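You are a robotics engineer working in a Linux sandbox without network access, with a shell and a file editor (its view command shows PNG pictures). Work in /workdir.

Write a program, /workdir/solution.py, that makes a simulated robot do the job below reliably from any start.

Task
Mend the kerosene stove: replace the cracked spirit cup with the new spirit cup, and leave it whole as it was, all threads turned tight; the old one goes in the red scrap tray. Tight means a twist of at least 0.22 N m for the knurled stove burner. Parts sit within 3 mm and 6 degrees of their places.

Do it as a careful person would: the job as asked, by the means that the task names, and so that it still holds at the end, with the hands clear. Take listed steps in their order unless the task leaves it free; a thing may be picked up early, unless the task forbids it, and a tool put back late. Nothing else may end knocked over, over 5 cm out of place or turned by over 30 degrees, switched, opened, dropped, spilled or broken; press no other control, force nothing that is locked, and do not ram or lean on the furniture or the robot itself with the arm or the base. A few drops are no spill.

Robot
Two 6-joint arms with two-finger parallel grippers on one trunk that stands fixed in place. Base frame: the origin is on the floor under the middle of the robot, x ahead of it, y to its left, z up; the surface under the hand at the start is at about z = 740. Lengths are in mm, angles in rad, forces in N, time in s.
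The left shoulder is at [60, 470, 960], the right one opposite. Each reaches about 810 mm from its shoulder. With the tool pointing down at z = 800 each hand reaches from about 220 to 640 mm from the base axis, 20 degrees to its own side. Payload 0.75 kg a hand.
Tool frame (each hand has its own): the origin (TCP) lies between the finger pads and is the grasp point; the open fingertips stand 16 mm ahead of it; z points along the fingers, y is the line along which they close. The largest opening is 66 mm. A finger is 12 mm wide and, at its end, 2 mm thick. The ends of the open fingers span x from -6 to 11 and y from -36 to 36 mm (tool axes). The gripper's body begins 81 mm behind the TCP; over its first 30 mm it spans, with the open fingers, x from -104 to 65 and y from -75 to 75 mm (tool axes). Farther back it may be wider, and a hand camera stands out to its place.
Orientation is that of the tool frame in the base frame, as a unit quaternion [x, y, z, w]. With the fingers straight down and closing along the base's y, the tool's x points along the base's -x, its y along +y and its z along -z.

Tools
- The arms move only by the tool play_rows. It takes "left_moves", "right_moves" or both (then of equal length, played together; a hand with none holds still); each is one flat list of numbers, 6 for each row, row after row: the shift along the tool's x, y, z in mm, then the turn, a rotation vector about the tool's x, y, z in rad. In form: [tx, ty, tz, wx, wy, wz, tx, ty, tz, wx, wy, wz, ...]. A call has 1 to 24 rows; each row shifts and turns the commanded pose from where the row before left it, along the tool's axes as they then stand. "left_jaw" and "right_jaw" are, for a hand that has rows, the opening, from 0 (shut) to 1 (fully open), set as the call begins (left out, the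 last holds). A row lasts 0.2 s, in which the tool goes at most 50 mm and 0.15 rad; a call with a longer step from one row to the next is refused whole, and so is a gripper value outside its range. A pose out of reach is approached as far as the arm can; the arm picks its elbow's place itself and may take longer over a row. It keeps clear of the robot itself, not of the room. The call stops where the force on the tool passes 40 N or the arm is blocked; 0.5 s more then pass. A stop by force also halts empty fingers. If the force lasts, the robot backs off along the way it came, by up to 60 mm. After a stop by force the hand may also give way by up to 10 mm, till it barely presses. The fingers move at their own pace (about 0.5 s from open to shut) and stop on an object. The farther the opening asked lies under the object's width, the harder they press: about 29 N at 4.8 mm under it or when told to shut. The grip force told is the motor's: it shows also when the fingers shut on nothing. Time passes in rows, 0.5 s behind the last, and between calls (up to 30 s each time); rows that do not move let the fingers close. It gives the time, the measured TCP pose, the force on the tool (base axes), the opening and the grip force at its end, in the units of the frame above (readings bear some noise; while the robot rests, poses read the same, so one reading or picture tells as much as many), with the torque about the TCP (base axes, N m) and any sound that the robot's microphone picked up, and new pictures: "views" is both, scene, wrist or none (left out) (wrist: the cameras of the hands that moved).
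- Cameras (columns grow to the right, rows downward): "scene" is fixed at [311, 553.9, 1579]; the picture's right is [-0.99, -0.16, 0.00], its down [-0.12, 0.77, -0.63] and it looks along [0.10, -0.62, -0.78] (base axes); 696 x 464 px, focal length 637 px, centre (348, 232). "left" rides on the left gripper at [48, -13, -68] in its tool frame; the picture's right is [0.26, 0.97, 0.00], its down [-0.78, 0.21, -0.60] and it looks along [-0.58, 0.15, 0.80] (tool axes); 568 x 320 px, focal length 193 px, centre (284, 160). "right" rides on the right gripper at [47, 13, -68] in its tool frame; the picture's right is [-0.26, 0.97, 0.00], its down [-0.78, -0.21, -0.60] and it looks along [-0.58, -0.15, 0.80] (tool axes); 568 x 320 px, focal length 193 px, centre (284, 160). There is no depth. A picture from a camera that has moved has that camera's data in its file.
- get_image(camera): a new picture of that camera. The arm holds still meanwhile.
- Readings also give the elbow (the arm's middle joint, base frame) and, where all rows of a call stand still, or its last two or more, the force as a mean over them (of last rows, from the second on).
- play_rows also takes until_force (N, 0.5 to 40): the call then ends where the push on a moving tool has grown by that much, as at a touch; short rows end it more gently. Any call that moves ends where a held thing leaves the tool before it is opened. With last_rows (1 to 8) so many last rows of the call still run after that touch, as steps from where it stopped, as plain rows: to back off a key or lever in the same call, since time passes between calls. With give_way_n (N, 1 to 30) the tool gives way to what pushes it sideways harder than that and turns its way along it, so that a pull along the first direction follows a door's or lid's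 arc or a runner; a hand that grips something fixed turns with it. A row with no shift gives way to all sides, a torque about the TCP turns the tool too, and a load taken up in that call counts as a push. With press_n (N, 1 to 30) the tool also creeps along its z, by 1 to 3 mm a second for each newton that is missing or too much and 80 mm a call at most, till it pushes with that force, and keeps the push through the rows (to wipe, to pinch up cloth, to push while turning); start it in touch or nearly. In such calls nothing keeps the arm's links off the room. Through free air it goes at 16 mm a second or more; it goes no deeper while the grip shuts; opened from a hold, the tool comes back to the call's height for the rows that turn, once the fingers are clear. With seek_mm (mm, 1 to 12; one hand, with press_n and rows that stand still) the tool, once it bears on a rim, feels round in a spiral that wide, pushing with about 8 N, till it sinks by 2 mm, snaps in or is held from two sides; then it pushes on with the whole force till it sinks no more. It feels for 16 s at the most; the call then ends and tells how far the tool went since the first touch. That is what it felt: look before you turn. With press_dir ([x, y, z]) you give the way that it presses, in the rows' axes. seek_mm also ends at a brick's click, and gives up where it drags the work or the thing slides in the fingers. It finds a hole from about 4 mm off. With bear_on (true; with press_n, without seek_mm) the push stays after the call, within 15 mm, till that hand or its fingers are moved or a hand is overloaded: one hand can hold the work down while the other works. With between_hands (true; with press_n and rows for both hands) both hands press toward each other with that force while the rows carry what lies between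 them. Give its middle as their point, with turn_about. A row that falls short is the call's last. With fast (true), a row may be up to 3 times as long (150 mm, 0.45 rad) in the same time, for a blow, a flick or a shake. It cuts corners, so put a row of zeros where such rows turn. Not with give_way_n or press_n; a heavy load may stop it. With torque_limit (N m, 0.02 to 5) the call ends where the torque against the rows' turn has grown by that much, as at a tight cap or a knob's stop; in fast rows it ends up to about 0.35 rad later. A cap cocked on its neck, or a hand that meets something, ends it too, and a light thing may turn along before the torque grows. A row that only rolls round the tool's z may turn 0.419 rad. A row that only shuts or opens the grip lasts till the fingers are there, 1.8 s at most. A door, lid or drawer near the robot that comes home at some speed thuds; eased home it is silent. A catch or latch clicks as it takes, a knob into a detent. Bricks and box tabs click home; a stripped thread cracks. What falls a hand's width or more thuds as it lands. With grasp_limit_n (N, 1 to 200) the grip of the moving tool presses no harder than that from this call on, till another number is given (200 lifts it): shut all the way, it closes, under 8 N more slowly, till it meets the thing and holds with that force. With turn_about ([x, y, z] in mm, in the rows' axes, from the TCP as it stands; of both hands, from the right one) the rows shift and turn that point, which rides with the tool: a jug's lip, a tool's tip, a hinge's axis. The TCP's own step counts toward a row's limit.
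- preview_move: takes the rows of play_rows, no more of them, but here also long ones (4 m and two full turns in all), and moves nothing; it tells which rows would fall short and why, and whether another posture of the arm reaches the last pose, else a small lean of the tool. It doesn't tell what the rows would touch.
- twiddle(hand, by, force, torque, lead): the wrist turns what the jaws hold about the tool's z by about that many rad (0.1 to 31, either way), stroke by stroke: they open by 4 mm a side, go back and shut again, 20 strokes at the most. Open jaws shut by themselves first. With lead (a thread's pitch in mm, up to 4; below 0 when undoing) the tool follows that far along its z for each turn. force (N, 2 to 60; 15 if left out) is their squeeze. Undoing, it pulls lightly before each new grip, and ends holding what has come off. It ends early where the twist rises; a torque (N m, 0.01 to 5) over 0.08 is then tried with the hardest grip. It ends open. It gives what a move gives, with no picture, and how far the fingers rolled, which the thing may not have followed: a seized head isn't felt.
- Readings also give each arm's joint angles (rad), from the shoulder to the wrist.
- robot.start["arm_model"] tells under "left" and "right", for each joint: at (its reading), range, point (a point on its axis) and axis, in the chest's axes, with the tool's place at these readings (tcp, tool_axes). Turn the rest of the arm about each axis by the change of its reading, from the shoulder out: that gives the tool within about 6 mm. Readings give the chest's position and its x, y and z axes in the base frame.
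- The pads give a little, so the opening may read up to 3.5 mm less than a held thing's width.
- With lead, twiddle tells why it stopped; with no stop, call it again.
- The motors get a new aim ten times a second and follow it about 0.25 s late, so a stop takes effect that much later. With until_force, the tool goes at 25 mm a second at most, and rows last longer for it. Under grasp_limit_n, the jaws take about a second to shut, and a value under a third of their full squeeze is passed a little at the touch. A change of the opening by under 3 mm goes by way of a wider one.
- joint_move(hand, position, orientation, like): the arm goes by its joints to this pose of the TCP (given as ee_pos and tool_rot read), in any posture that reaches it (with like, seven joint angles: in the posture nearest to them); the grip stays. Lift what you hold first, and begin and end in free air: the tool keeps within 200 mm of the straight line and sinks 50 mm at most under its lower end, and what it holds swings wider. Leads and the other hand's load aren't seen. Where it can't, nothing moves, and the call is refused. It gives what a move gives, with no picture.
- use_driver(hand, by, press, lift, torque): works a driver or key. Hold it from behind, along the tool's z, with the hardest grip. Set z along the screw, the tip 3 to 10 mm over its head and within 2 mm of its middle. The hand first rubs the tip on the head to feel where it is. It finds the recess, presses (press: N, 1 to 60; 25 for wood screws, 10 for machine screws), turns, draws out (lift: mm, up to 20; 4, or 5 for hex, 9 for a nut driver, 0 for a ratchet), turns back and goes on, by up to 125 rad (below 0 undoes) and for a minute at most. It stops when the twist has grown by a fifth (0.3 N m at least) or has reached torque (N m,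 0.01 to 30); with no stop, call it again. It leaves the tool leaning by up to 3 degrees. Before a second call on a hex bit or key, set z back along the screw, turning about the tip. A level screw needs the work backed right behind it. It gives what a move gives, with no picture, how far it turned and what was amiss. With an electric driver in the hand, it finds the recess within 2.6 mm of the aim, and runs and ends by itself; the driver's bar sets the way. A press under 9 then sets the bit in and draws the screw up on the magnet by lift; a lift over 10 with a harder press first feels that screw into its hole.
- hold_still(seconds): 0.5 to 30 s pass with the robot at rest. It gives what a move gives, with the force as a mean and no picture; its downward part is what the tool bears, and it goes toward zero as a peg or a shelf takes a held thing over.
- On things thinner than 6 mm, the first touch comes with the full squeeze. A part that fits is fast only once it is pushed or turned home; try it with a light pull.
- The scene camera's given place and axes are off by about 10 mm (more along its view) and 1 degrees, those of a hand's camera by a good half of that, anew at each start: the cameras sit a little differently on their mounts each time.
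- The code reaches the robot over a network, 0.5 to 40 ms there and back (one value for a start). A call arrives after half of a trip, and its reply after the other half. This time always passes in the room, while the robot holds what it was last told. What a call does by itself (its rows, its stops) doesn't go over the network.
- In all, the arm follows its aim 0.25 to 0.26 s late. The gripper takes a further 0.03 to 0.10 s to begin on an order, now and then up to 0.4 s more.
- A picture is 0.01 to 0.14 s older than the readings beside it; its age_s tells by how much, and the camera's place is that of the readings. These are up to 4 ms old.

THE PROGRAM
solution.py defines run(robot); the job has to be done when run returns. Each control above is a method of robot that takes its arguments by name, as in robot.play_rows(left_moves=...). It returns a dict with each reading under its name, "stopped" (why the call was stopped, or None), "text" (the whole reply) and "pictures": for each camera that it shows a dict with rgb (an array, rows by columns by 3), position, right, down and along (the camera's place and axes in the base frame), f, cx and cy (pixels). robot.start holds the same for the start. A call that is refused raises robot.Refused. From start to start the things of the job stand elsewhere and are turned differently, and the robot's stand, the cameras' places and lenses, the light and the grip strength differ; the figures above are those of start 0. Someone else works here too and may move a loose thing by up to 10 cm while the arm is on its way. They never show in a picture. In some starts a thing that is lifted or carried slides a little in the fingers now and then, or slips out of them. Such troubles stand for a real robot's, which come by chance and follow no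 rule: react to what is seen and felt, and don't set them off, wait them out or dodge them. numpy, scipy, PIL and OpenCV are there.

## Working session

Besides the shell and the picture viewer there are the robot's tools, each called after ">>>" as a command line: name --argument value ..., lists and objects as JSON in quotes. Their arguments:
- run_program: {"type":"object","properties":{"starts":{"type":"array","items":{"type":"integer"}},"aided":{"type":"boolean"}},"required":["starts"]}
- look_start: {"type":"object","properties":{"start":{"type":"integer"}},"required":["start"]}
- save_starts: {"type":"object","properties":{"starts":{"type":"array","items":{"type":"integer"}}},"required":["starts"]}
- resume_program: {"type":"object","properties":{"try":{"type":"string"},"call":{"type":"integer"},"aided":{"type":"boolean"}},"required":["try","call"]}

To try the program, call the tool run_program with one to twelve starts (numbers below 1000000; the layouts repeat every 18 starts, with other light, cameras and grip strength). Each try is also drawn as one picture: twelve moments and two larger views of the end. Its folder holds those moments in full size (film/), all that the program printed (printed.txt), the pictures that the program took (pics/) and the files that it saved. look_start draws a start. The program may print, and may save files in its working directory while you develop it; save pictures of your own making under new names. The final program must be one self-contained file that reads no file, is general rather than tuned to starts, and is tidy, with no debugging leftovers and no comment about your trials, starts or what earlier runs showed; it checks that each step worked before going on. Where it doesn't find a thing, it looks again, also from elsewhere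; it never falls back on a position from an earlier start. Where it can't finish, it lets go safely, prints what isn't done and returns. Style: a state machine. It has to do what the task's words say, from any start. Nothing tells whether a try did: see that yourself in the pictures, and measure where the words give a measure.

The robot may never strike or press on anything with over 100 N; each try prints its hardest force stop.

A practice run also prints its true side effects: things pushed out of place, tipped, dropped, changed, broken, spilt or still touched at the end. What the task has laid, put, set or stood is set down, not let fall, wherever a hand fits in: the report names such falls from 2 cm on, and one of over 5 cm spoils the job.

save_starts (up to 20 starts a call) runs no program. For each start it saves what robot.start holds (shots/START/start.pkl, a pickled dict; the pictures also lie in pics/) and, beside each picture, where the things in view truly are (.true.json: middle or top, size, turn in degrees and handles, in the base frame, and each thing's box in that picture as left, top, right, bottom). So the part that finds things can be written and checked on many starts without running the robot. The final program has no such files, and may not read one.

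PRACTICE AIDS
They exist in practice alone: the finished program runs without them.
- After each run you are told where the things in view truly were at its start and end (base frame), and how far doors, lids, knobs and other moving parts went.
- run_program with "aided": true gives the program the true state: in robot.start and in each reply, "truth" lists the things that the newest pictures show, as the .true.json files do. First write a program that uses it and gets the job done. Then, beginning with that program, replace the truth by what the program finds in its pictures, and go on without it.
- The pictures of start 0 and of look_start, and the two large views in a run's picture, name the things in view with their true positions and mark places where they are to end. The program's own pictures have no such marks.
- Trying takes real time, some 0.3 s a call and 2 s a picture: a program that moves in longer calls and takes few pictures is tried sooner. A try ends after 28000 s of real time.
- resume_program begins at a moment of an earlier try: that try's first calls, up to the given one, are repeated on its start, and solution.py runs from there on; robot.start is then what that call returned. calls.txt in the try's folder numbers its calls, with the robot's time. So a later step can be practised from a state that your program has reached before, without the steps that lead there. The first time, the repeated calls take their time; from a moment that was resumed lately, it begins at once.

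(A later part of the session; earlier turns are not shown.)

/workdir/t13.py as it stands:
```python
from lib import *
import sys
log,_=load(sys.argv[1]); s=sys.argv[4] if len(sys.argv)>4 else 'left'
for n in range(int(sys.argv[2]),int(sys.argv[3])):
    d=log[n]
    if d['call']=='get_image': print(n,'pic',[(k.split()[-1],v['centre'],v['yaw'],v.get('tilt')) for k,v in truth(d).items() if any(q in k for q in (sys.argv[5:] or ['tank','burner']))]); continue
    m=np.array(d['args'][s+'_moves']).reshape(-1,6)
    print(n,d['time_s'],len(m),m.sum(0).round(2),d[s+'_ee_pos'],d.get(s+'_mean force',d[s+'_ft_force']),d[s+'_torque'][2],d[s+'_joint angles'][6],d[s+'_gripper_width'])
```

>>> run_program --starts '[0,3,4,5,6,7,9,11,12,14,15,17]' --aided true

```text
start 0: the program ran to its end; ended at 774 s after 502 calls; force stops 0; side effects: none; picture: runs/021_start0/film.png
truly, at the start (base frame, mm): new spirit cup middle [343.0, -71.0, 756.0], turned -125.0 degrees; steel wind collar middle [404.0, 130.0, 880.0], turned -90.0 degrees; perforated outer cap middle [404.0, 130.0, 886.0], turned -90.0 degrees; black pan grate middle [404.0, 130.0, 915.0], turned -90.0 degrees; knurled stove burner middle [404.0, 130.0, 859.0], turned -90.0 degrees; cracked spirit cup middle [404.0, 130.0, 840.0], turned -90.0 degrees; kero scrap top [444.0, -60.0, 753.0], turned -90.0 degrees; red scrap tray middle [444.0, -60.0, 763.0], turned -90.0 degrees; brass stove tank middle [409.0, 118.0, 833.0], turned -90.0 degrees; kerosene stove board middle [379.0, 130.0, 750.0], turned -90.0 degrees; kerosene stove leaflet middle [699.0, 23.0, 873.0], turned -100.0 degrees
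truly, at the end (base frame, mm): new spirit cup middle [400.0, 132.0, 840.0], turned -111.0 degrees; steel wind collar middle [400.0, 132.0, 880.0], turned -87.0 degrees; perforated outer cap middle [400.0, 132.0, 886.0], turned -85.0 degrees; black pan grate middle [401.0, 132.0, 915.0], turned -90.0 degrees; knurled stove burner middle [400.0, 132.0, 859.0], turned 143.0 degrees; cracked spirit cup middle [445.0, -57.0, 760.0], turned -58.0 degrees; kero scrap top [444.0, -60.0, 753.0], turned -90.0 degrees; teal pack towel middle [415.0, -612.0, 761.0], its own corners [[511.0, -531.0, 741.0], [486.0, -605.0, 741.0], [375.0, -714.0, 758.0], [432.0, -541.0, 747.0]], 22% lying open; brass stove tank middle [404.0, 120.0, 833.0], turned -90.0 degrees

start 3: the program ran to its end; ended at 277 s after 165 calls; force stops 0; side effects: kero old cup is still touched; picture: runs/021_start3/film.png
truly, at the start (base frame, mm): new spirit cup middle [302.0, -50.0, 756.0], turned -7.0 degrees; steel wind collar middle [454.0, 180.0, 880.0], turned -90.0 degrees; perforated outer cap middle [454.0, 180.0, 886.0], turned -90.0 degrees; black pan grate middle [454.0, 180.0, 915.0], turned -90.0 degrees; knurled stove burner middle [454.0, 180.0, 859.0], turned -90.0 degrees; cracked spirit cup middle [454.0, 180.0, 840.0], turned -90.0 degrees; kero scrap top [494.0, -10.0, 753.0], turned -90.0 degrees; brass stove tank middle [459.0, 168.0, 833.0], turned -90.0 degrees; kerosene stove board middle [429.0, 180.0, 750.0], turned -90.0 degrees; red scrap tray middle [494.0, -10.0, 763.0], turned -90.0 degrees
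truly, at the end (base frame, mm): new spirit cup middle [302.0, -50.0, 756.0], turned -7.0 degrees; copper inner cap middle [410.0, 347.0, 760.0], turned -75.0 degrees; perforated outer cap middle [486.0, 342.0, 765.0], turned -75.0 degrees; black pan grate middle [454.0, 475.0, 757.0], turned -91.0 degrees; knurled stove burner middle [343.0, 318.0, 772.0], turned -131.0 degrees; cracked spirit cup middle [451.0, 182.0, 1002.0], turned -90.0 degrees; kero scrap top [494.0, -10.0, 753.0], turned -90.0 degrees; brass stove tank middle [457.0, 170.0, 833.0], turned -90.0 degrees; kerosene stove board middle [429.0, 180.0, 750.0], turned -90.0 degrees; red scrap tray middle [494.0, -10.0, 763.0], turned -90.0 degrees; kerosene stove leaflet middle [750.0, 70.0, 873.0], turned -101.0 degrees; teal pack towel middle [465.0, -562.0, 761.0], its own corners [[561.0, -481.0, 741.0], [536.0, -555.0, 741.0], [425.0, -664.0, 758.0], [482.0, -491.0, 747.0]], 22% lying open

start 4: the program ran to its end; ended at 706 s after 462 calls; force stops 0; side effects: none; picture: runs/021_start4/film.png
truly, at the start (base frame, mm): new spirit cup middle [287.0, 98.0, 756.0], turned -99.0 degrees; steel wind collar middle [404.0, 130.0, 880.0], turned -90.0 degrees; perforated outer cap middle [404.0, 130.0, 886.0], turned -90.0 degrees; black pan grate middle [404.0, 130.0, 915.0], turned -90.0 degrees; knurled stove burner middle [404.0, 130.0, 859.0], turned -90.0 degrees; cracked spirit cup middle [404.0, 130.0, 840.0], turned -90.0 degrees; kero scrap top [360.0, -69.0, 753.0], turned 76.0 degrees; red scrap tray middle [360.0, -69.0, 763.0], turned 76.0 degrees; brass stove tank middle [409.0, 118.0, 833.0], turned -90.0 degrees; kerosene stove board middle [379.0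, 130.0, 750.0], turned -90.0 degrees
truly, at the end (base frame, mm): new spirit cup middle [401.0, 134.0, 840.0], turned 168.0 degrees; steel wind collar middle [401.0, 133.0, 880.0], turned -89.0 degrees; perforated outer cap middle [401.0, 133.0, 886.0], turned -91.0 degrees; black pan grate middle [402.0, 132.0, 915.0], turned -91.0 degrees; knurled stove burner middle [401.0, 133.0, 859.0], turned 143.0 degrees; cracked spirit cup middle [355.0, -70.0, 760.0], turned -42.0 degrees; kero scrap top [360.0, -69.0, 753.0], turned 76.0 degrees; teal pack towel middle [415.0, -612.0, 761.0], its own corners [[511.0, -531.0, 741.0], [486.0, -605.0, 741.0], [375.0, -714.0, 758.0], [432.0, -541.0, 747.0]], 22% lying open; brass stove tank middle [406.0, 121.0, 833.0], turned -91.0 degrees

start 5: the program ran to its end; ended at 639 s after 417 calls; force stops 0; side effects: none; picture: runs/021_start5/film.png
truly, at the start (base frame, mm): new spirit cup middle [283.0, 4.0, 756.0], turned -109.0 degrees; steel wind collar middle [404.0, 230.0, 880.0], turned -90.0 degrees; perforated outer cap middle [404.0, 230.0, 886.0], turned -90.0 degrees; black pan grate middle [404.0, 230.0, 915.0], turned -90.0 degrees; knurled stove burner middle [404.0, 230.0, 859.0], turned -90.0 degrees; cracked spirit cup middle [404.0, 230.0, 840.0], turned -90.0 degrees; kero scrap top [408.0, 64.0, 753.0], turned 7.0 degrees; teal pack towel middle [415.0, -512.0, 761.0], its own corners [[511.0, -431.0, 741.0], [486.0, -505.0, 741.0], [375.0, -614.0, 758.0], [432.0, -441.0, 747.0]], 22% lying open; brass stove tank middle [409.0, 218.0, 833.0], turned -90.0 degrees; blue bandana middle [720.0, -518.0, 765.0], its own corners [[776.0, -478.0, 777.0], [863.0, -493.0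, 748.0], [607.0, -496.0, 831.0], [591.0, -555.0, 740.0]], 21% lying open; kerosene stove board middle [379.0, 230.0, 750.0], turned -90.0 degrees; red hiking sock middle [481.0, -798.0, 743.0], its own corners (two of the hem, then the upper outer ends) [[349.0, -937.0, 746.0], [560.0, -840.0, 741.0], [570.0, -616.0, 742.0], [489.0, -616.0, 745.0]], the middle of its top edge [460.0, -812.0, 742.0], 100% lying open
truly, at the end (base frame, mm): new spirit cup middle [399.0, 236.0, 840.0], turned -111.0 degrees; steel wind collar middle [399.0, 236.0, 880.0], turned -91.0 degrees; perforated outer cap middle [399.0, 236.0, 886.0], turned -91.0 degrees; black pan grate middle [400.0, 236.0, 915.0], turned -91.0 degrees; knurled stove burner middle [399.0, 236.0, 859.0], turned 158.0 degrees; cracked spirit cup middle [412.0, 63.0, 760.0], turned -119.0 degrees; kero scrap top [408.0, 64.0, 753.0], turned 7.0 degrees; brass stove tank middle [403.0, 224.0, 833.0], turned -91.0 degrees; teal pack towel middle [415.0, -512.0, 761.0], its own corners [[511.0, -431.0, 741.0], [486.0, -505.0, 741.0], [375.0, -614.0, 758.0], [432.0, -441.0, 747.0]], 22% lying open; kerosene stove board middle [379.0, 230.0, 750.0], turned -90.0 degrees

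start 6: the program ran to its end; ended at 289 s after 183 calls; force stops 0; side effects: kero old cup is still touched; picture: runs/021_start6/film.png
truly, at the start (base frame, mm): new spirit cup middle [321.0, -3.0, 756.0], turned -9.0 degrees; steel wind collar middle [454.0, 80.0, 880.0], turned -90.0 degrees; perforated outer cap middle [454.0, 80.0, 886.0], turned -90.0 degrees; black pan grate middle [454.0, 80.0, 915.0], turned -90.0 degrees; knurled stove burner middle [454.0, 80.0, 859.0], turned -90.0 degrees; cracked spirit cup middle [454.0, 80.0, 840.0], turned -90.0 degrees; kero scrap top [457.0, -90.0, 753.0], turned 95.0 degrees; brass stove tank middle [458.0, 68.0, 833.0], turned -90.0 degrees; red scrap tray middle [457.0, -90.0, 763.0], turned 95.0 degrees; kerosene stove board middle [429.0, 80.0, 750.0], turned -90.0 degrees
truly, at the end (base frame, mm): new spirit cup middle [321.0, -3.0, 756.0], turned -9.0 degrees; steel wind collar middle [318.0, 386.0, 760.0], turned -91.0 degrees; copper inner cap middle [409.0, 249.0, 760.0], turned -76.0 degrees; perforated outer cap middle [484.0, 243.0, 765.0], turned -76.0 degrees; black pan grate middle [456.0, 375.0, 757.0], turned -91.0 degrees; knurled stove burner middle [343.0, 220.0, 772.0], turned -128.0 degrees; cracked spirit cup middle [440.0, 97.0, 1004.0], turned -89.0 degrees; kero scrap top [457.0, -90.0, 753.0], turned 95.0 degrees; brass stove tank middle [459.0, 69.0, 833.0], turned -90.0 degrees; kerosene stove board middle [429.0, 80.0, 750.0], turned -90.0 degrees; red scrap tray middle [457.0, -90.0, 763.0], turned 95.0 degrees; kerosene stove leaflet middle [734.0, 88.0, 873.0], turned -100.0 degrees

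start 7: the program ran to its end; ended at 282 s after 173 calls; force stops 0; side effects: kero old cup is still touched; picture: runs/021_start7/film.png
truly, at the start (base frame, mm): new spirit cup middle [398.0, -14.0, 756.0], turned -115.0 degrees; steel wind collar middle [454.0, 130.0, 880.0], turned -90.0 degrees; perforated outer cap middle [454.0, 130.0, 886.0], turned -90.0 degrees; black pan grate middle [454.0, 130.0, 915.0], turned -90.0 degrees; knurled stove burner middle [454.0, 130.0, 859.0], turned -90.0 degrees; cracked spirit cup middle [454.0, 130.0, 840.0], turned -90.0 degrees; kero scrap top [494.0, -60.0, 753.0], turned -90.0 degrees; red scrap tray middle [494.0, -60.0, 763.0], turned -90.0 degrees; brass stove tank middle [459.0, 118.0, 833.0], turned -90.0 degrees; kerosene stove board middle [429.0, 130.0, 750.0], turned -90.0 degrees
truly, at the end (base frame, mm): new spirit cup middle [398.0, -14.0, 756.0], turned -115.0 degrees; steel wind collar middle [318.0, 423.0, 760.0], turned -90.0 degrees; copper inner cap middle [408.0, 298.0, 760.0], turned -75.0 degrees; perforated outer cap middle [485.0, 292.0, 765.0], turned -74.0 degrees; black pan grate middle [454.0, 425.0, 757.0], turned -90.0 degrees; knurled stove burner middle [342.0, 272.0, 772.0], turned -125.0 degrees; cracked spirit cup middle [450.0, 137.0, 1008.0], turned -89.0 degrees; kero scrap top [494.0, -60.0, 753.0], turned -90.0 degrees; brass stove tank middle [454.0, 122.0, 833.0], turned -90.0 degrees; kerosene stove board middle [429.0, 130.0, 750.0], turned -90.0 degrees; red scrap tray middle [494.0, -60.0, 763.0], turned -90.0 degrees; kerosene stove leaflet middle [734.0, 146.0, 873.0], turned -102.0 degrees; teal pack towel middle [465.0, -612.0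, 761.0], its own corners [[561.0, -531.0, 741.0], [536.0, -605.0, 741.0], [425.0, -714.0, 758.0], [482.0, -541.0, 747.0]], 22% lying open

start 9: the program ran to its end; ended at 286 s after 175 calls; force stops 0; side effects: kero old cup is still touched; picture: runs/021_start9/film.png
truly, at the start (base frame, mm): new spirit cup middle [354.0, -60.0, 756.0], turned -117.0 degrees; steel wind collar middle [454.0, 130.0, 880.0], turned -90.0 degrees; perforated outer cap middle [454.0, 130.0, 886.0], turned -90.0 degrees; black pan grate middle [454.0, 130.0, 915.0], turned -90.0 degrees; knurled stove burner middle [454.0, 130.0, 859.0], turned -90.0 degrees; cracked spirit cup middle [454.0, 130.0, 840.0], turned -90.0 degrees; kero scrap top [494.0, -60.0, 753.0], turned -90.0 degrees; red scrap tray middle [494.0, -60.0, 763.0], turned -90.0 degrees; brass stove tank middle [459.0, 118.0, 833.0], turned -90.0 degrees; kerosene stove board middle [429.0, 130.0, 750.0], turned -90.0 degrees
truly, at the end (base frame, mm): new spirit cup middle [354.0, -60.0, 756.0], turned -117.0 degrees; steel wind collar middle [321.0, 433.0, 760.0], turned -88.0 degrees; copper inner cap middle [407.0, 297.0, 760.0], turned -74.0 degrees; perforated outer cap middle [489.0, 292.0, 765.0], turned -74.0 degrees; black pan grate middle [454.0, 422.0, 757.0], turned -89.0 degrees; knurled stove burner middle [343.0, 257.0, 772.0], turned -112.0 degrees; cracked spirit cup middle [451.0, 133.0, 1010.0], turned -89.0 degrees; kero scrap top [494.0, -60.0, 753.0], turned -90.0 degrees; brass stove tank middle [457.0, 120.0, 833.0], turned -89.0 degrees; kerosene stove board middle [429.0, 130.0, 750.0], turned -90.0 degrees; kerosene stove leaflet middle [714.0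, 129.0, 873.0], turned -94.0 degrees; red scrap tray middle [494.0, -60.0, 763.0], turned -90.0 degrees; teal pack towel middle [465.0, -612.0, 761.0], its own corners [[561.0, -531.0, 741.0], [536.0, -605.0, 741.0], [425.0, -714.0, 758.0], [482.0, -541.0, 747.0]], 22% lying open

start 11: the program ran to its end; ended at 810 s after 528 calls; force stops 0; side effects: kero grate is still touched; picture: runs/021_start11/film.png
truly, at the start (base frame, mm): new spirit cup middle [288.0, 68.0, 756.0], turned 170.0 degrees; steel wind collar middle [404.0, 130.0, 880.0], turned -90.0 degrees; perforated outer cap middle [404.0, 130.0, 886.0], turned -90.0 degrees; black pan grate middle [404.0, 130.0, 915.0], turned -90.0 degrees; knurled stove burner middle [404.0, 130.0, 859.0], turned -90.0 degrees; cracked spirit cup middle [404.0, 130.0, 840.0], turned -90.0 degrees; kero scrap top [345.0, -94.0, 753.0], turned -99.0 degrees; red scrap tray middle [345.0, -94.0, 763.0], turned -99.0 degrees; brass stove tank middle [408.0, 118.0, 833.0], turned -90.0 degrees; kerosene stove board middle [379.0, 130.0, 750.0], turned -90.0 degrees
truly, at the end (base frame, mm): new spirit cup middle [398.0, 134.0, 840.0], turned -40.0 degrees; steel wind collar middle [397.0, 135.0, 880.0], turned -85.0 degrees; perforated outer cap middle [397.0, 134.0, 886.0], turned -86.0 degrees; black pan grate middle [442.0, -4.0, 844.0], turned -42.0 degrees; knurled stove burner middle [397.0, 134.0, 859.0], turned 145.0 degrees; cracked spirit cup middle [345.0, -94.0, 760.0], turned -43.0 degrees; kero scrap top [341.0, -101.0, 753.0], turned -102.0 degrees; brass stove tank middle [402.0, 122.0, 833.0], turned -89.0 degrees; red scrap tray middle [341.0, -101.0, 763.0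], turned -102.0 degrees; kerosene stove board middle [379.0, 130.0, 750.0], turned -90.0 degrees; kerosene stove leaflet middle [666.0, 69.0, 873.0], turned -83.0 degrees

start 12: the program ran to its end; ended at 771 s after 482 calls; force stops 0; side effects: none; picture: runs/021_start12/film.png
truly, at the start (base frame, mm): new spirit cup middle [288.0, -96.0, 756.0], turned 47.0 degrees; steel wind collar middle [404.0, 30.0, 880.0], turned -90.0 degrees; perforated outer cap middle [404.0, 30.0, 886.0], turned -90.0 degrees; black pan grate middle [404.0, 30.0, 915.0], turned -90.0 degrees; knurled stove burner middle [404.0, 30.0, 859.0], turned -90.0 degrees; cracked spirit cup middle [404.0, 30.0, 840.0], turned -90.0 degrees; kero scrap top [444.0, -160.0, 753.0], turned -90.0 degrees; brass stove tank middle [409.0, 18.0, 833.0], turned -90.0 degrees; kerosene stove board middle [379.0, 30.0, 750.0], turned -90.0 degrees; red scrap tray middle [444.0, -160.0, 763.0], turned -90.0 degrees
truly, at the end (base frame, mm): new spirit cup middle [403.0, 32.0, 840.0], turned -104.0 degrees; steel wind collar middle [402.0, 32.0, 880.0], turned -90.0 degrees; perforated outer cap middle [403.0, 32.0, 886.0], turned -89.0 degrees; black pan grate middle [404.0, 32.0, 915.0], turned -90.0 degrees; knurled stove burner middle [403.0, 32.0, 859.0], turned 139.0 degrees; cracked spirit cup middle [448.0, -161.0, 760.0], turned -58.0 degrees; kero scrap top [444.0, -160.0, 753.0], turned -90.0 degrees; red scrap tray middle [444.0, -160.0, 763.0], turned -90.0 degrees

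start 14: the program ran to its end; ended at 523 s after 326 calls; force stops 0; side effects: none; picture: runs/021_start14/film.png
truly, at the start (base frame, mm): new spirit cup middle [340.0, -136.0, 756.0], turned 95.0 degrees; steel wind collar middle [404.0, 80.0, 880.0], turned -90.0 degrees; perforated outer cap middle [404.0, 80.0, 886.0], turned -90.0 degrees; black pan grate middle [404.0, 80.0, 915.0], turned -90.0 degrees; knurled stove burner middle [404.0, 80.0, 859.0], turned -90.0 degrees; cracked spirit cup middle [404.0, 80.0, 840.0], turned -90.0 degrees; kero scrap top [444.0, -110.0, 753.0], turned -90.0 degrees; red scrap tray middle [444.0, -110.0, 763.0], turned -90.0 degrees; brass stove tank middle [409.0, 68.0, 833.0], turned -90.0 degrees; kerosene stove board middle [379.0, 80.0, 750.0], turned -90.0 degrees; kerosene stove leaflet middle [681.0, 17.0, 873.0], turned -85.0 degrees
truly, at the end (base frame, mm): new spirit cup middle [340.0, -136.0, 756.0], turned 95.0 degrees; steel wind collar middle [267.0, 385.0, 760.0], turned -90.0 degrees; copper inner cap middle [358.0, 247.0, 760.0], turned -76.0 degrees; perforated outer cap middle [435.0, 243.0, 765.0], turned -75.0 degrees; black pan grate middle [402.0, 374.0, 757.0], turned -92.0 degrees; knurled stove burner middle [426.0, -15.0, 768.0], turned -151.0 degrees; cracked spirit cup middle [399.0, 84.0, 840.0], turned -89.0 degrees; kero scrap top [444.0, -110.0, 753.0], turned -90.0 degrees; brass stove tank middle [403.0, 73.0, 833.0], turned -90.0 degrees; kerosene stove board middle [379.0, 80.0, 750.0], turned -90.0 degrees; kerosene stove leaflet middle [681.0, 17.0, 873.0], turned -85.0 degrees; teal pack towel middle [415.0, -662.0, 761.0], its own corners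 [[511.0, -581.0, 741.0], [486.0, -655.0, 741.0], [375.0, -764.0, 758.0], [432.0, -591.0, 747.0]], 22% lying open

start 15: the program ran to its end; ended at 733 s after 468 calls; force stops 0; side effects: none; picture: runs/021_start15/film.png
truly, at the start (base frame, mm): new spirit cup middle [307.0, -100.0, 756.0], turned 3.0 degrees; steel wind collar middle [454.0, 130.0, 880.0], turned -90.0 degrees; perforated outer cap middle [454.0, 130.0, 886.0], turned -90.0 degrees; black pan grate middle [454.0, 130.0, 915.0], turned -90.0 degrees; knurled stove burner middle [454.0, 130.0, 859.0], turned -90.0 degrees; cracked spirit cup middle [454.0, 130.0, 840.0], turned -90.0 degrees; kero scrap top [456.0, -46.0, 753.0], turned 101.0 degrees; red scrap tray middle [456.0, -46.0, 763.0], turned 101.0 degrees; brass stove tank middle [458.0, 118.0, 833.0], turned -90.0 degrees; kerosene stove board middle [429.0, 130.0, 750.0], turned -90.0 degrees
truly, at the end (base frame, mm): new spirit cup middle [451.0, 131.0, 840.0], turned 4.0 degrees; steel wind collar middle [452.0, 132.0, 880.0], turned -89.0 degrees; perforated outer cap middle [451.0, 132.0, 886.0], turned -89.0 degrees; black pan grate middle [452.0, 131.0, 915.0], turned -91.0 degrees; knurled stove burner middle [451.0, 132.0, 859.0], turned 142.0 degrees; cracked spirit cup middle [459.0, -44.0, 760.0], turned -35.0 degrees; kero scrap top [456.0, -46.0, 753.0], turned 101.0 degrees; teal pack towel middle [465.0, -612.0, 761.0], its own corners [[561.0, -531.0, 741.0], [536.0, -605.0, 741.0], [425.0, -714.0, 758.0], [482.0, -541.0, 747.0]], 22% lying open

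start 17: the program ran to its end; ended at 761 s after 481 calls; force stops 0; side effects: none; picture: runs/021_start17/film.png
truly, at the start (base frame, mm): new spirit cup middle [333.0, 118.0, 756.0], turned 62.0 degrees; steel wind collar middle [454.0, 130.0, 880.0], turned -90.0 degrees; perforated outer cap middle [454.0, 130.0, 886.0], turned -90.0 degrees; black pan grate middle [454.0, 130.0, 915.0], turned -90.0 degrees; knurled stove burner middle [454.0, 130.0, 859.0], turned -90.0 degrees; cracked spirit cup middle [454.0, 130.0, 840.0], turned -90.0 degrees; kero scrap top [443.0, -46.0, 753.0], turned -109.0 degrees; brass stove tank middle [459.0, 118.0, 833.0], turned -90.0 degrees; red scrap tray middle [443.0, -46.0, 763.0], turned -109.0 degrees; kerosene stove board middle [429.0, 130.0, 750.0], turned -90.0 degrees
truly, at the end (base frame, mm): new spirit cup middle [448.0, 136.0, 840.0], turned 168.0 degrees; steel wind collar middle [449.0, 136.0, 880.0], turned -79.0 degrees; perforated outer cap middle [449.0, 136.0, 886.0], turned -88.0 degrees; black pan grate middle [449.0, 135.0, 915.0], turned -89.0 degrees; knurled stove burner middle [448.0, 136.0, 859.0], turned 160.0 degrees; cracked spirit cup middle [444.0, -45.0, 760.0], turned -60.0 degrees; kero scrap top [443.0, -46.0, 753.0], turned -109.0 degrees; teal pack towel middle [465.0, -612.0, 761.0], its own corners [[561.0, -531.0, 741.0], [536.0, -605.0, 741.0], [425.0, -714.0, 758.0], [482.0, -541.0, 747.0]], 22% lying open
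```

```bash
cd /workdir; ls -l --time-style=full-iso --time=ctime runs/021*/dbg.txt runs/021*/pics/004*png | awk '{print substr($7,1,8),$9}' | paste - -; for d in runs/021*; do echo == $d $(tail -1 $d/calls.txt); grep -B1 -A1 "TROUBLE\|Error\|caught" $d/dbg.txt | grep -v "^--" | cut -c1-170; grep tighten $d/dbg.txt; done
```

```text
00:54:56 runs/021_start0/dbg.txt	00:34:36 runs/021_start0/pics/004_left.png
00:56:26 runs/021_start11/dbg.txt	00:33:35 runs/021_start11/pics/004_left.png
00:54:19 runs/021_start12/dbg.txt	00:33:58 runs/021_start12/pics/004_left.png
00:45:52 runs/021_start14/dbg.txt	00:33:36 runs/021_start14/pics/004_left.png
00:53:57 runs/021_start15/dbg.txt	00:33:36 runs/021_start15/pics/004_left.png
00:54:23 runs/021_start17/dbg.txt	00:33:34 runs/021_start17/pics/004_left.png
00:41:24 runs/021_start3/dbg.txt	00:34:04 runs/021_start3/pics/004_left.png
00:53:54 runs/021_start4/dbg.txt	00:34:39 runs/021_start4/pics/004_left.png
00:51:51 runs/021_start5/dbg.txt	00:34:05 runs/021_start5/pics/004_left.png
00:42:01 runs/021_start6/dbg.txt	00:34:39 runs/021_start6/pics/004_left.png
00:41:29 runs/021_start7/dbg.txt	00:34:03 runs/021_start7/pics/004_left.png
00:41:51 runs/021_start9/dbg.txt	00:34:38 runs/021_start9/pics/004_left.png
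== runs/021_start0 502 774.5 s play_rows
   STOP 232 stopped in row 8 (left hand): the held thing left the tool; the commanded pose is now the measured one
  TROUBLE stopped in row 8 (left hand): the held thing left the tool; the commanded pose is now the measured one
      T new spirit cup [264.0, 61.0, 756.0] [50.0, 50.0, 14.0] yaw -30.0 tilt 0
    tighten 379 0.39375 [ 0.23 -1.04 19.64] [0.11 0.09 0.13 0.11 0.04 0.09 0.11 0.09]
== runs/021_start11 528 809.9 s play_rows
    learn 427 left True [138 171  31  31] [399.92 124.6   -0.88] cam [ 0.1 -0.1  0.1 -0.  -0.   0. ]
  TROUBLE something keeps the left hand from its place
      T copper inner cap [398.0, 136.0, 886.0] [23.0, 23.0, 22.0] yaw -103.0 tilt 0
524 803s put_aside grate
  TROUBLE there is no room for the grate
      T black pan grate [449.0, 3.0, 757.0] [137.0, 137.0, 17.0] yaw -42.0 tilt 0
525 805s put_aside grate
  TROUBLE there is no room for the grate
      T black pan grate [449.0, 3.0, 757.0] [137.0, 137.0, 17.0] yaw -42.0 tilt 0
526 806s put_aside grate
  TROUBLE there is no room for the grate
      T black pan grate [449.0, 3.0, 757.0] [137.0, 137.0, 17.0] yaw -42.0 tilt 0
527 808s put_aside grate
  TROUBLE there is no room for the grate
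      T black pan grate [449.0, 3.0, 757.0] [137.0, 137.0, 17.0] yaw -42.0 tilt 0
528 810s put_aside grate
  TROUBLE there is no room for the grate
      T black pan grate [449.0, 3.0, 757.0] [137.0, 137.0, 17.0] yaw -42.0 tilt 0
    tighten 342 0.38125 [-0.89  0.32 18.25] [0.11 0.12 0.07 0.07 0.08 0.14 0.11 0.09]
== runs/021_start12 482 770.6 s play_rows
    learn 452 left False [ 35 170  61  61] [397.27  26.32  -0.54] cam [0. 0. 0. 0. 0. 0.]
  TROUBLE the stove is not to be seen
      T black pan grate [404.0, 32.0, 915.0] [137.0, 137.0, 17.0] yaw -90.0 tilt 0
    learn 465 left False [ 30 177  62  62] [397.27  26.32  -0.54] cam [0. 0. 0. 0. 0. 0.]
  TROUBLE the stove is not to be seen
      T black pan grate [404.0, 32.0, 915.0] [137.0, 137.0, 17.0] yaw -90.0 tilt 0
    tighten 332 0.37625 [ 0.31 -1.19 20.32] [0.07 0.09 0.05 0.1  0.11 0.06 0.03 0.08]
== runs/021_start14 326 522.8 s get_image
   STOP 143 stopped in row 4 (left hand): the held thing left the tool; the commanded pose is now the measured one
  TROUBLE stopped in row 4 (left hand): the held thing left the tool; the commanded pose is now the measured one
      T knurled stove burner [403.0, 80.0, 863.0] [38.0, 38.0, 47.0] yaw 171.0 tilt 0
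   STOP 164 stopped in row 1 (left hand): the held thing left the tool; the commanded pose is now the measured one
  TROUBLE stopped in row 1 (left hand): the held thing left the tool; the commanded pose is now the measured one
      T knurled stove burner [402.0, 81.0, 863.0] [38.0, 38.0, 47.0] yaw 162.0 tilt 0
    find 202 burner 12 q 0.31 [ 326.9 -126.7  749.8] lean 0.6 yaw 0.0
  TROUBLE the burner is not to be seen
      T knurled stove burner [426.0, -15.0, 768.0] [38.0, 38.0, 47.0] yaw -151.0 tilt 90
    find 246 burner 0 q 0.00 -
  TROUBLE the burner is not to be seen
      T knurled stove burner [426.0, -15.0, 768.0] [38.0, 38.0, 47.0] yaw -151.0 tilt 90
    find 282 burner 0 q 0.00 -
  TROUBLE the burner is not to be seen
      T knurled stove burner [426.0, -15.0, 768.0] [38.0, 38.0, 47.0] yaw -151.0 tilt 90
    find 326 burner 0 q 0.00 -
  TROUBLE the burner is not to be seen
      T knurled stove burner [426.0, -15.0, 768.0] [38.0, 38.0, 47.0] yaw -151.0 tilt 90
== runs/021_start15 468 733.2 s play_rows
    tighten 344 0.33249999999999996 [-3.94  2.12 18.91] [0.1  0.06 0.08 0.09 0.06 0.14 0.04 0.05]
== runs/021_start17 481 761.1 s play_rows
   STOP 332 stopped in row 8 (left hand): the held thing left the tool; the commanded pose is now the measured one
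  TROUBLE stopped in row 8 (left hand): the held thing left the tool; the commanded pose is now the measured one
      T steel wind collar [318.0, 435.0, 760.0] [58.0, 58.0, 23.0] yaw -90.0 tilt 0
    learn 467 left False [ 34 145  62  62] [445.08 133.53   1.02] cam [0. 0. 0. 0. 0. 0.]
  TROUBLE the stove is not to be seen
      T black pan grate [449.0, 135.0, 915.0] [137.0, 137.0, 17.0] yaw -89.0 tilt 0
    tighten 312 0.37625000000000003 [ 3.52 -4.07 19.72] [0.07 0.02 0.06 0.09 0.08 0.08 0.09 0.1 ]
== runs/021_start3 165 276.8 s play_rows
160 267s scrap cracked cup
  TROUBLE the tray is out of reach
      T new spirit cup [302.0, -50.0, 756.0] [50.0, 50.0, 14.0] yaw -7.0 tilt 0
161 269s scrap cracked cup
  TROUBLE the tray is out of reach
      T new spirit cup [302.0, -50.0, 756.0] [50.0, 50.0, 14.0] yaw -7.0 tilt 0
162 271s scrap cracked cup
  TROUBLE the tray is out of reach
      T new spirit cup [302.0, -50.0, 756.0] [50.0, 50.0, 14.0] yaw -7.0 tilt 0
163 273s scrap cracked cup
  TROUBLE the tray is out of reach
      T new spirit cup [302.0, -50.0, 756.0] [50.0, 50.0, 14.0] yaw -7.0 tilt 0
164 275s scrap cracked cup
  TROUBLE the tray is out of reach
      T new spirit cup [302.0, -50.0, 756.0] [50.0, 50.0, 14.0] yaw -7.0 tilt 0
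165 277s scrap cracked cup
  TROUBLE the tray is out of reach
      T new spirit cup [302.0, -50.0, 756.0] [50.0, 50.0, 14.0] yaw -7.0 tilt 0
== runs/021_start4 462 705.5 s play_rows
    tighten 324 0.39 [-1.05  0.43 18.56] [0.02 0.04 0.08 0.08 0.11 0.01 0.08 0.06]
== runs/021_start5 417 639.4 s play_rows
    tighten 294 0.29625 [ 2.   -2.07 17.72] [0.06 0.07 0.03 0.09 0.07 0.09 0.08 0.1 ]
== runs/021_start6 183 289.4 s play_rows
178 279s put_aside cracked cup
  TROUBLE there is no room for the cracked cup
      T new spirit cup [321.0, -3.0, 756.0] [50.0, 50.0, 14.0] yaw -9.0 tilt 0
179 281s put_aside cracked cup
  TROUBLE there is no room for the cracked cup
      T new spirit cup [321.0, -3.0, 756.0] [50.0, 50.0, 14.0] yaw -9.0 tilt 0
180 283s put_aside cracked cup
  TROUBLE there is no room for the cracked cup
      T new spirit cup [321.0, -3.0, 756.0] [50.0, 50.0, 14.0] yaw -9.0 tilt 0
181 285s put_aside cracked cup
  TROUBLE there is no room for the cracked cup
      T new spirit cup [321.0, -3.0, 756.0] [50.0, 50.0, 14.0] yaw -9.0 tilt 0
182 287s put_aside cracked cup
  TROUBLE there is no room for the cracked cup
      T new spirit cup [321.0, -3.0, 756.0] [50.0, 50.0, 14.0] yaw -9.0 tilt 0
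183 289s put_aside cracked cup
  TROUBLE there is no room for the cracked cup
      T new spirit cup [321.0, -3.0, 756.0] [50.0, 50.0, 14.0] yaw -9.0 tilt 0
== runs/021_start7 173 282.1 s play_rows
168 272s scrap cracked cup
  TROUBLE the tray is out of reach
      T new spirit cup [398.0, -14.0, 756.0] [50.0, 50.0, 14.0] yaw -115.0 tilt 0
169 274s scrap cracked cup
  TROUBLE the tray is out of reach
      T new spirit cup [398.0, -14.0, 756.0] [50.0, 50.0, 14.0] yaw -115.0 tilt 0
170 276s scrap cracked cup
  TROUBLE the tray is out of reach
      T new spirit cup [398.0, -14.0, 756.0] [50.0, 50.0, 14.0] yaw -115.0 tilt 0
171 278s scrap cracked cup
  TROUBLE the tray is out of reach
      T new spirit cup [398.0, -14.0, 756.0] [50.0, 50.0, 14.0] yaw -115.0 tilt 0
172 280s scrap cracked cup
  TROUBLE the tray is out of reach
      T new spirit cup [398.0, -14.0, 756.0] [50.0, 50.0, 14.0] yaw -115.0 tilt 0
173 282s scrap cracked cup
  TROUBLE the tray is out of reach
      T new spirit cup [398.0, -14.0, 756.0] [50.0, 50.0, 14.0] yaw -115.0 tilt 0
== runs/021_start9 175 286.3 s play_rows
170 276s scrap cracked cup
  TROUBLE the tray is out of reach
      T new spirit cup [354.0, -60.0, 756.0] [50.0, 50.0, 14.0] yaw -117.0 tilt 0
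171 278s scrap cracked cup
  TROUBLE the tray is out of reach
      T new spirit cup [354.0, -60.0, 756.0] [50.0, 50.0, 14.0] yaw -117.0 tilt 0
172 280s scrap cracked cup
  TROUBLE the tray is out of reach
      T new spirit cup [354.0, -60.0, 756.0] [50.0, 50.0, 14.0] yaw -117.0 tilt 0
173 282s scrap cracked cup
  TROUBLE the tray is out of reach
      T new spirit cup [354.0, -60.0, 756.0] [50.0, 50.0, 14.0] yaw -117.0 tilt 0
174 284s scrap cracked cup
  TROUBLE the tray is out of reach
      T new spirit cup [354.0, -60.0, 756.0] [50.0, 50.0, 14.0] yaw -117.0 tilt 0
175 286s scrap cracked cup
  TROUBLE the tray is out of reach
      T new spirit cup [354.0, -60.0, 756.0] [50.0, 50.0, 14.0] yaw -117.0 tilt 0
```

```bash
cd /workdir && sed -n '/^4[6-9][0-9] .*pick_up grate/,/^525/p' runs/021_start11/dbg.txt | cut -c1-150; python3 t13.py 021_start14 140 147 left burner; python3 t13.py 021_start14 160 170 left burner;  python3 t13.py 021_start0 230 237 left new; python3 t13.py 021_start17 330 338 left collar; grep -B3 -A6 TROUBLE runs/021_start17/dbg.txt | tail -11 | cut -c1-150
```

```text
140 231.6 2 [ 0.85 -0.56  1.64  0.    0.01  0.01] [401.9, 79.9, 875.6] [0.5, 0.2, 2.0] 0.0 0.295 46.5
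141 232.7 2 [0. 0. 0. 0. 0. 0.] [402.0, 80.5, 874.9] [-2.33, 2.95, 2.21] -0.06 0.295 36.9
142 235.5 11 [ -4.67   0.19 -38.28   0.01  -0.03  -0.  ] [401.5, 81.6, 891.8] [-0.3, 0.6, -5.3] -0.02 0.297 36.9
143 237.8 4 [  1.63  -1.07 -79.1   -0.    -0.     0.  ] [400.8, 82.5, 974.1] [-2.0, 2.0, -1.0] -0.02 0.295 0.0
144 238.5 1 [ 0.64  0.08 -4.47  0.   -0.01  0.  ] [401.0, 82.5, 974.2] [6.5, -6.0, 1.1] 0.01 0.295 0.0
145 240.2 2 [0. 0. 0. 0. 0. 0.] [400.7, 82.4, 974.2] [5.43, -6.17, 1.25] -0.02 0.295 46.8
146 242.3 8 [ -0.75  -1.48 -49.02  -0.     0.     0.  ] [400.1, 83.5, 1028.6] [-8.8, 9.6, -4.9] -0.05 0.295 46.8
160 256.7 2 [ 0.31 -0.3  -1.5   0.   -0.   -0.  ] [400.9, 81.2, 874.0] [5.8, -6.4, -1.8] -0.01 0.297 46.8
161 257.8 2 [0. 0. 0. 0. 0. 0.] [401.0, 82.0, 874.0] [5.13, -5.11, -0.54] -0.04 0.297 36.4
162 260.1 9 [ -3.44  -0.45 -28.47   0.    -0.01   0.  ] [401.1, 81.8, 896.7] [0.3, 0.9, -5.3] -0.07 0.297 36.4
163 261.5 4 [  1.18  -1.73 -72.79  -0.    -0.     0.01] [400.2, 82.4, 971.4] [0.1, 0.5, -4.6] -0.04 0.297 0.0
164 262.2 11 [ 95.44 124.09   5.05  -0.01   0.01  -1.32] [399.0, 84.1, 973.9] [-7.4, 7.8, -3.1] 0.07 0.305 0.0
165 262.9 1 [ 0.6   0.07 -4.44  0.   -0.01  0.  ] [399.3, 84.0, 973.9] [-6.0, 5.4, -2.4] 0.1 0.302 0.0
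166 264.1 2 [0. 0. 0. 0. 0. 0.] [399.5, 84.1, 974.1] [-3.23, 2.93, -2.36] 0.1 0.302 46.5
167 266.2 8 [ -1.12  -1.42 -49.2   -0.     0.     0.01] [399.5, 83.9, 1026.4] [-8.2, 8.1, -4.6] 0.08 0.298 46.5
168 266.9 1 [-1.68 -1.12  0.01  0.    0.    0.  ] [400.8, 82.9, 1026.9] [-8.5, 9.9, -5.2] 0.09 0.295 65.5
169 268.6 6 [ 0.52  2.13 98.19  0.    0.   -0.01] [401.6, 80.3, 929.8] [3.5, -4.2, 2.6] 0.04 0.295 65.5
230 379.6 2 [0. 0. 0. 0. 0. 0.] [271.2, 69.9, 763.5] [-2.29, 4.32, 1.61] 0.01 2.421 48.8
231 381.4 6 [  0.28  -1.2  -18.92   0.01   0.01  -0.  ] [270.7, 72.1, 771.8] [0.6, -1.1, -3.9] 0.01 2.421 48.8
232 383.4 9 [ -13.33   -4.33 -171.89    0.01   -0.01   -0.03] [272.3, 70.9, 879.4] [0.5, -0.5, 1.6] -0.04 2.424 0.0
233 384.2 1 [-0.28 -0.05 -3.88  0.01  0.01  0.  ] [272.1, 71.4, 876.6] [2.9, -4.2, 1.4] -0.05 2.424 0.0
234 385.5 2 [0. 0. 0. 0. 0. 0.] [271.8, 71.9, 876.6] [0.89, -2.33, -0.15] -0.05 2.424 57.3
235 387.4 7 [ -2.38  -2.52 -40.02   0.01   0.01  -0.01] [270.3, 74.6, 907.6] [0.6, -0.1, -3.2] 0.03 2.423 57.3
236 389.0 5 [ -7.53  -0.48 -88.6    0.    -0.    -0.02] [270.4, 74.7, 995.3] [-0.4, -0.8, -3.4] 0.02 2.423 57.3
330 542.8 2 [0. 0. 0. 0. 0. 0.] [322.0, 432.5, 772.6] [-1.07, 0.24, -0.35] 0.0 -0.368 56.4
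331 544.3 5 [ -3.05   0.86 -15.37  -0.    -0.01   0.  ] [323.4, 432.9, 786.9] [-1.1, 0.9, -5.0] -0.03 -0.368 56.4
332 546.5 9 [   1.11    7.74 -173.53   -0.01    0.     -0.01] [323.9, 434.4, 902.9] [0.5, 0.1, 2.1] 0.05 -0.37 0.0
333 547.3 1 [ 0.34 -0.11 -1.92 -0.   -0.01  0.  ] [322.6, 434.5, 901.5] [3.4, -1.4, 0.1] 0.04 -0.37 0.0
334 548.6 2 [0. 0. 0. 0. 0. 0.] [321.8, 434.6, 900.7] [3.79, -1.11, -0.17] 0.05 -0.37 65.9
335 550.6 7 [ -1.09   0.41 -41.26  -0.    -0.01   0.  ] [316.0, 435.7, 935.3] [0.2, 0.3, -4.0] -0.02 -0.375 65.9
336 552.0 4 [ -0.25   1.65 -62.91  -0.    -0.     0.  ] [316.3, 436.0, 997.3] [0.6, -0.8, -3.2] 0.07 -0.377 65.9
337 553.7 6 [ 44.01 -13.85   3.14   0.01   0.03  -0.55] [274.4, 435.7, 998.4] [5.4, 0.4, 1.3] -0.11 0.188 65.9
--
    learn 463 left False [ 54 205  46  48] [445.08 133.53   1.02] cam [0. 0. 0. 0. 0. 0.]
    learn 465 left False [ 32 154  66  70] [445.08 133.53   1.02] cam [0. 0. 0. 0. 0. 0.]
    learn 467 left False [ 34 145  62  62] [445.08 133.53   1.02] cam [0. 0. 0. 0. 0. 0.]
  TROUBLE the stove is not to be seen
      T black pan grate [449.0, 135.0, 915.0] [137.0, 137.0, 17.0] yaw -89.0 tilt 0
467 734s recover grate
470 741s locate grate
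    learn 473 left True [101 208  37  47] [445.11 133.38   0.99] cam [-0.1  0.  -0.1 -0.   0.   0. ]
    find 473 grate 13 q 0.83 [445.8 132.6 907.1] lean 0.3 yaw 0.5
473 746s choose grate
```

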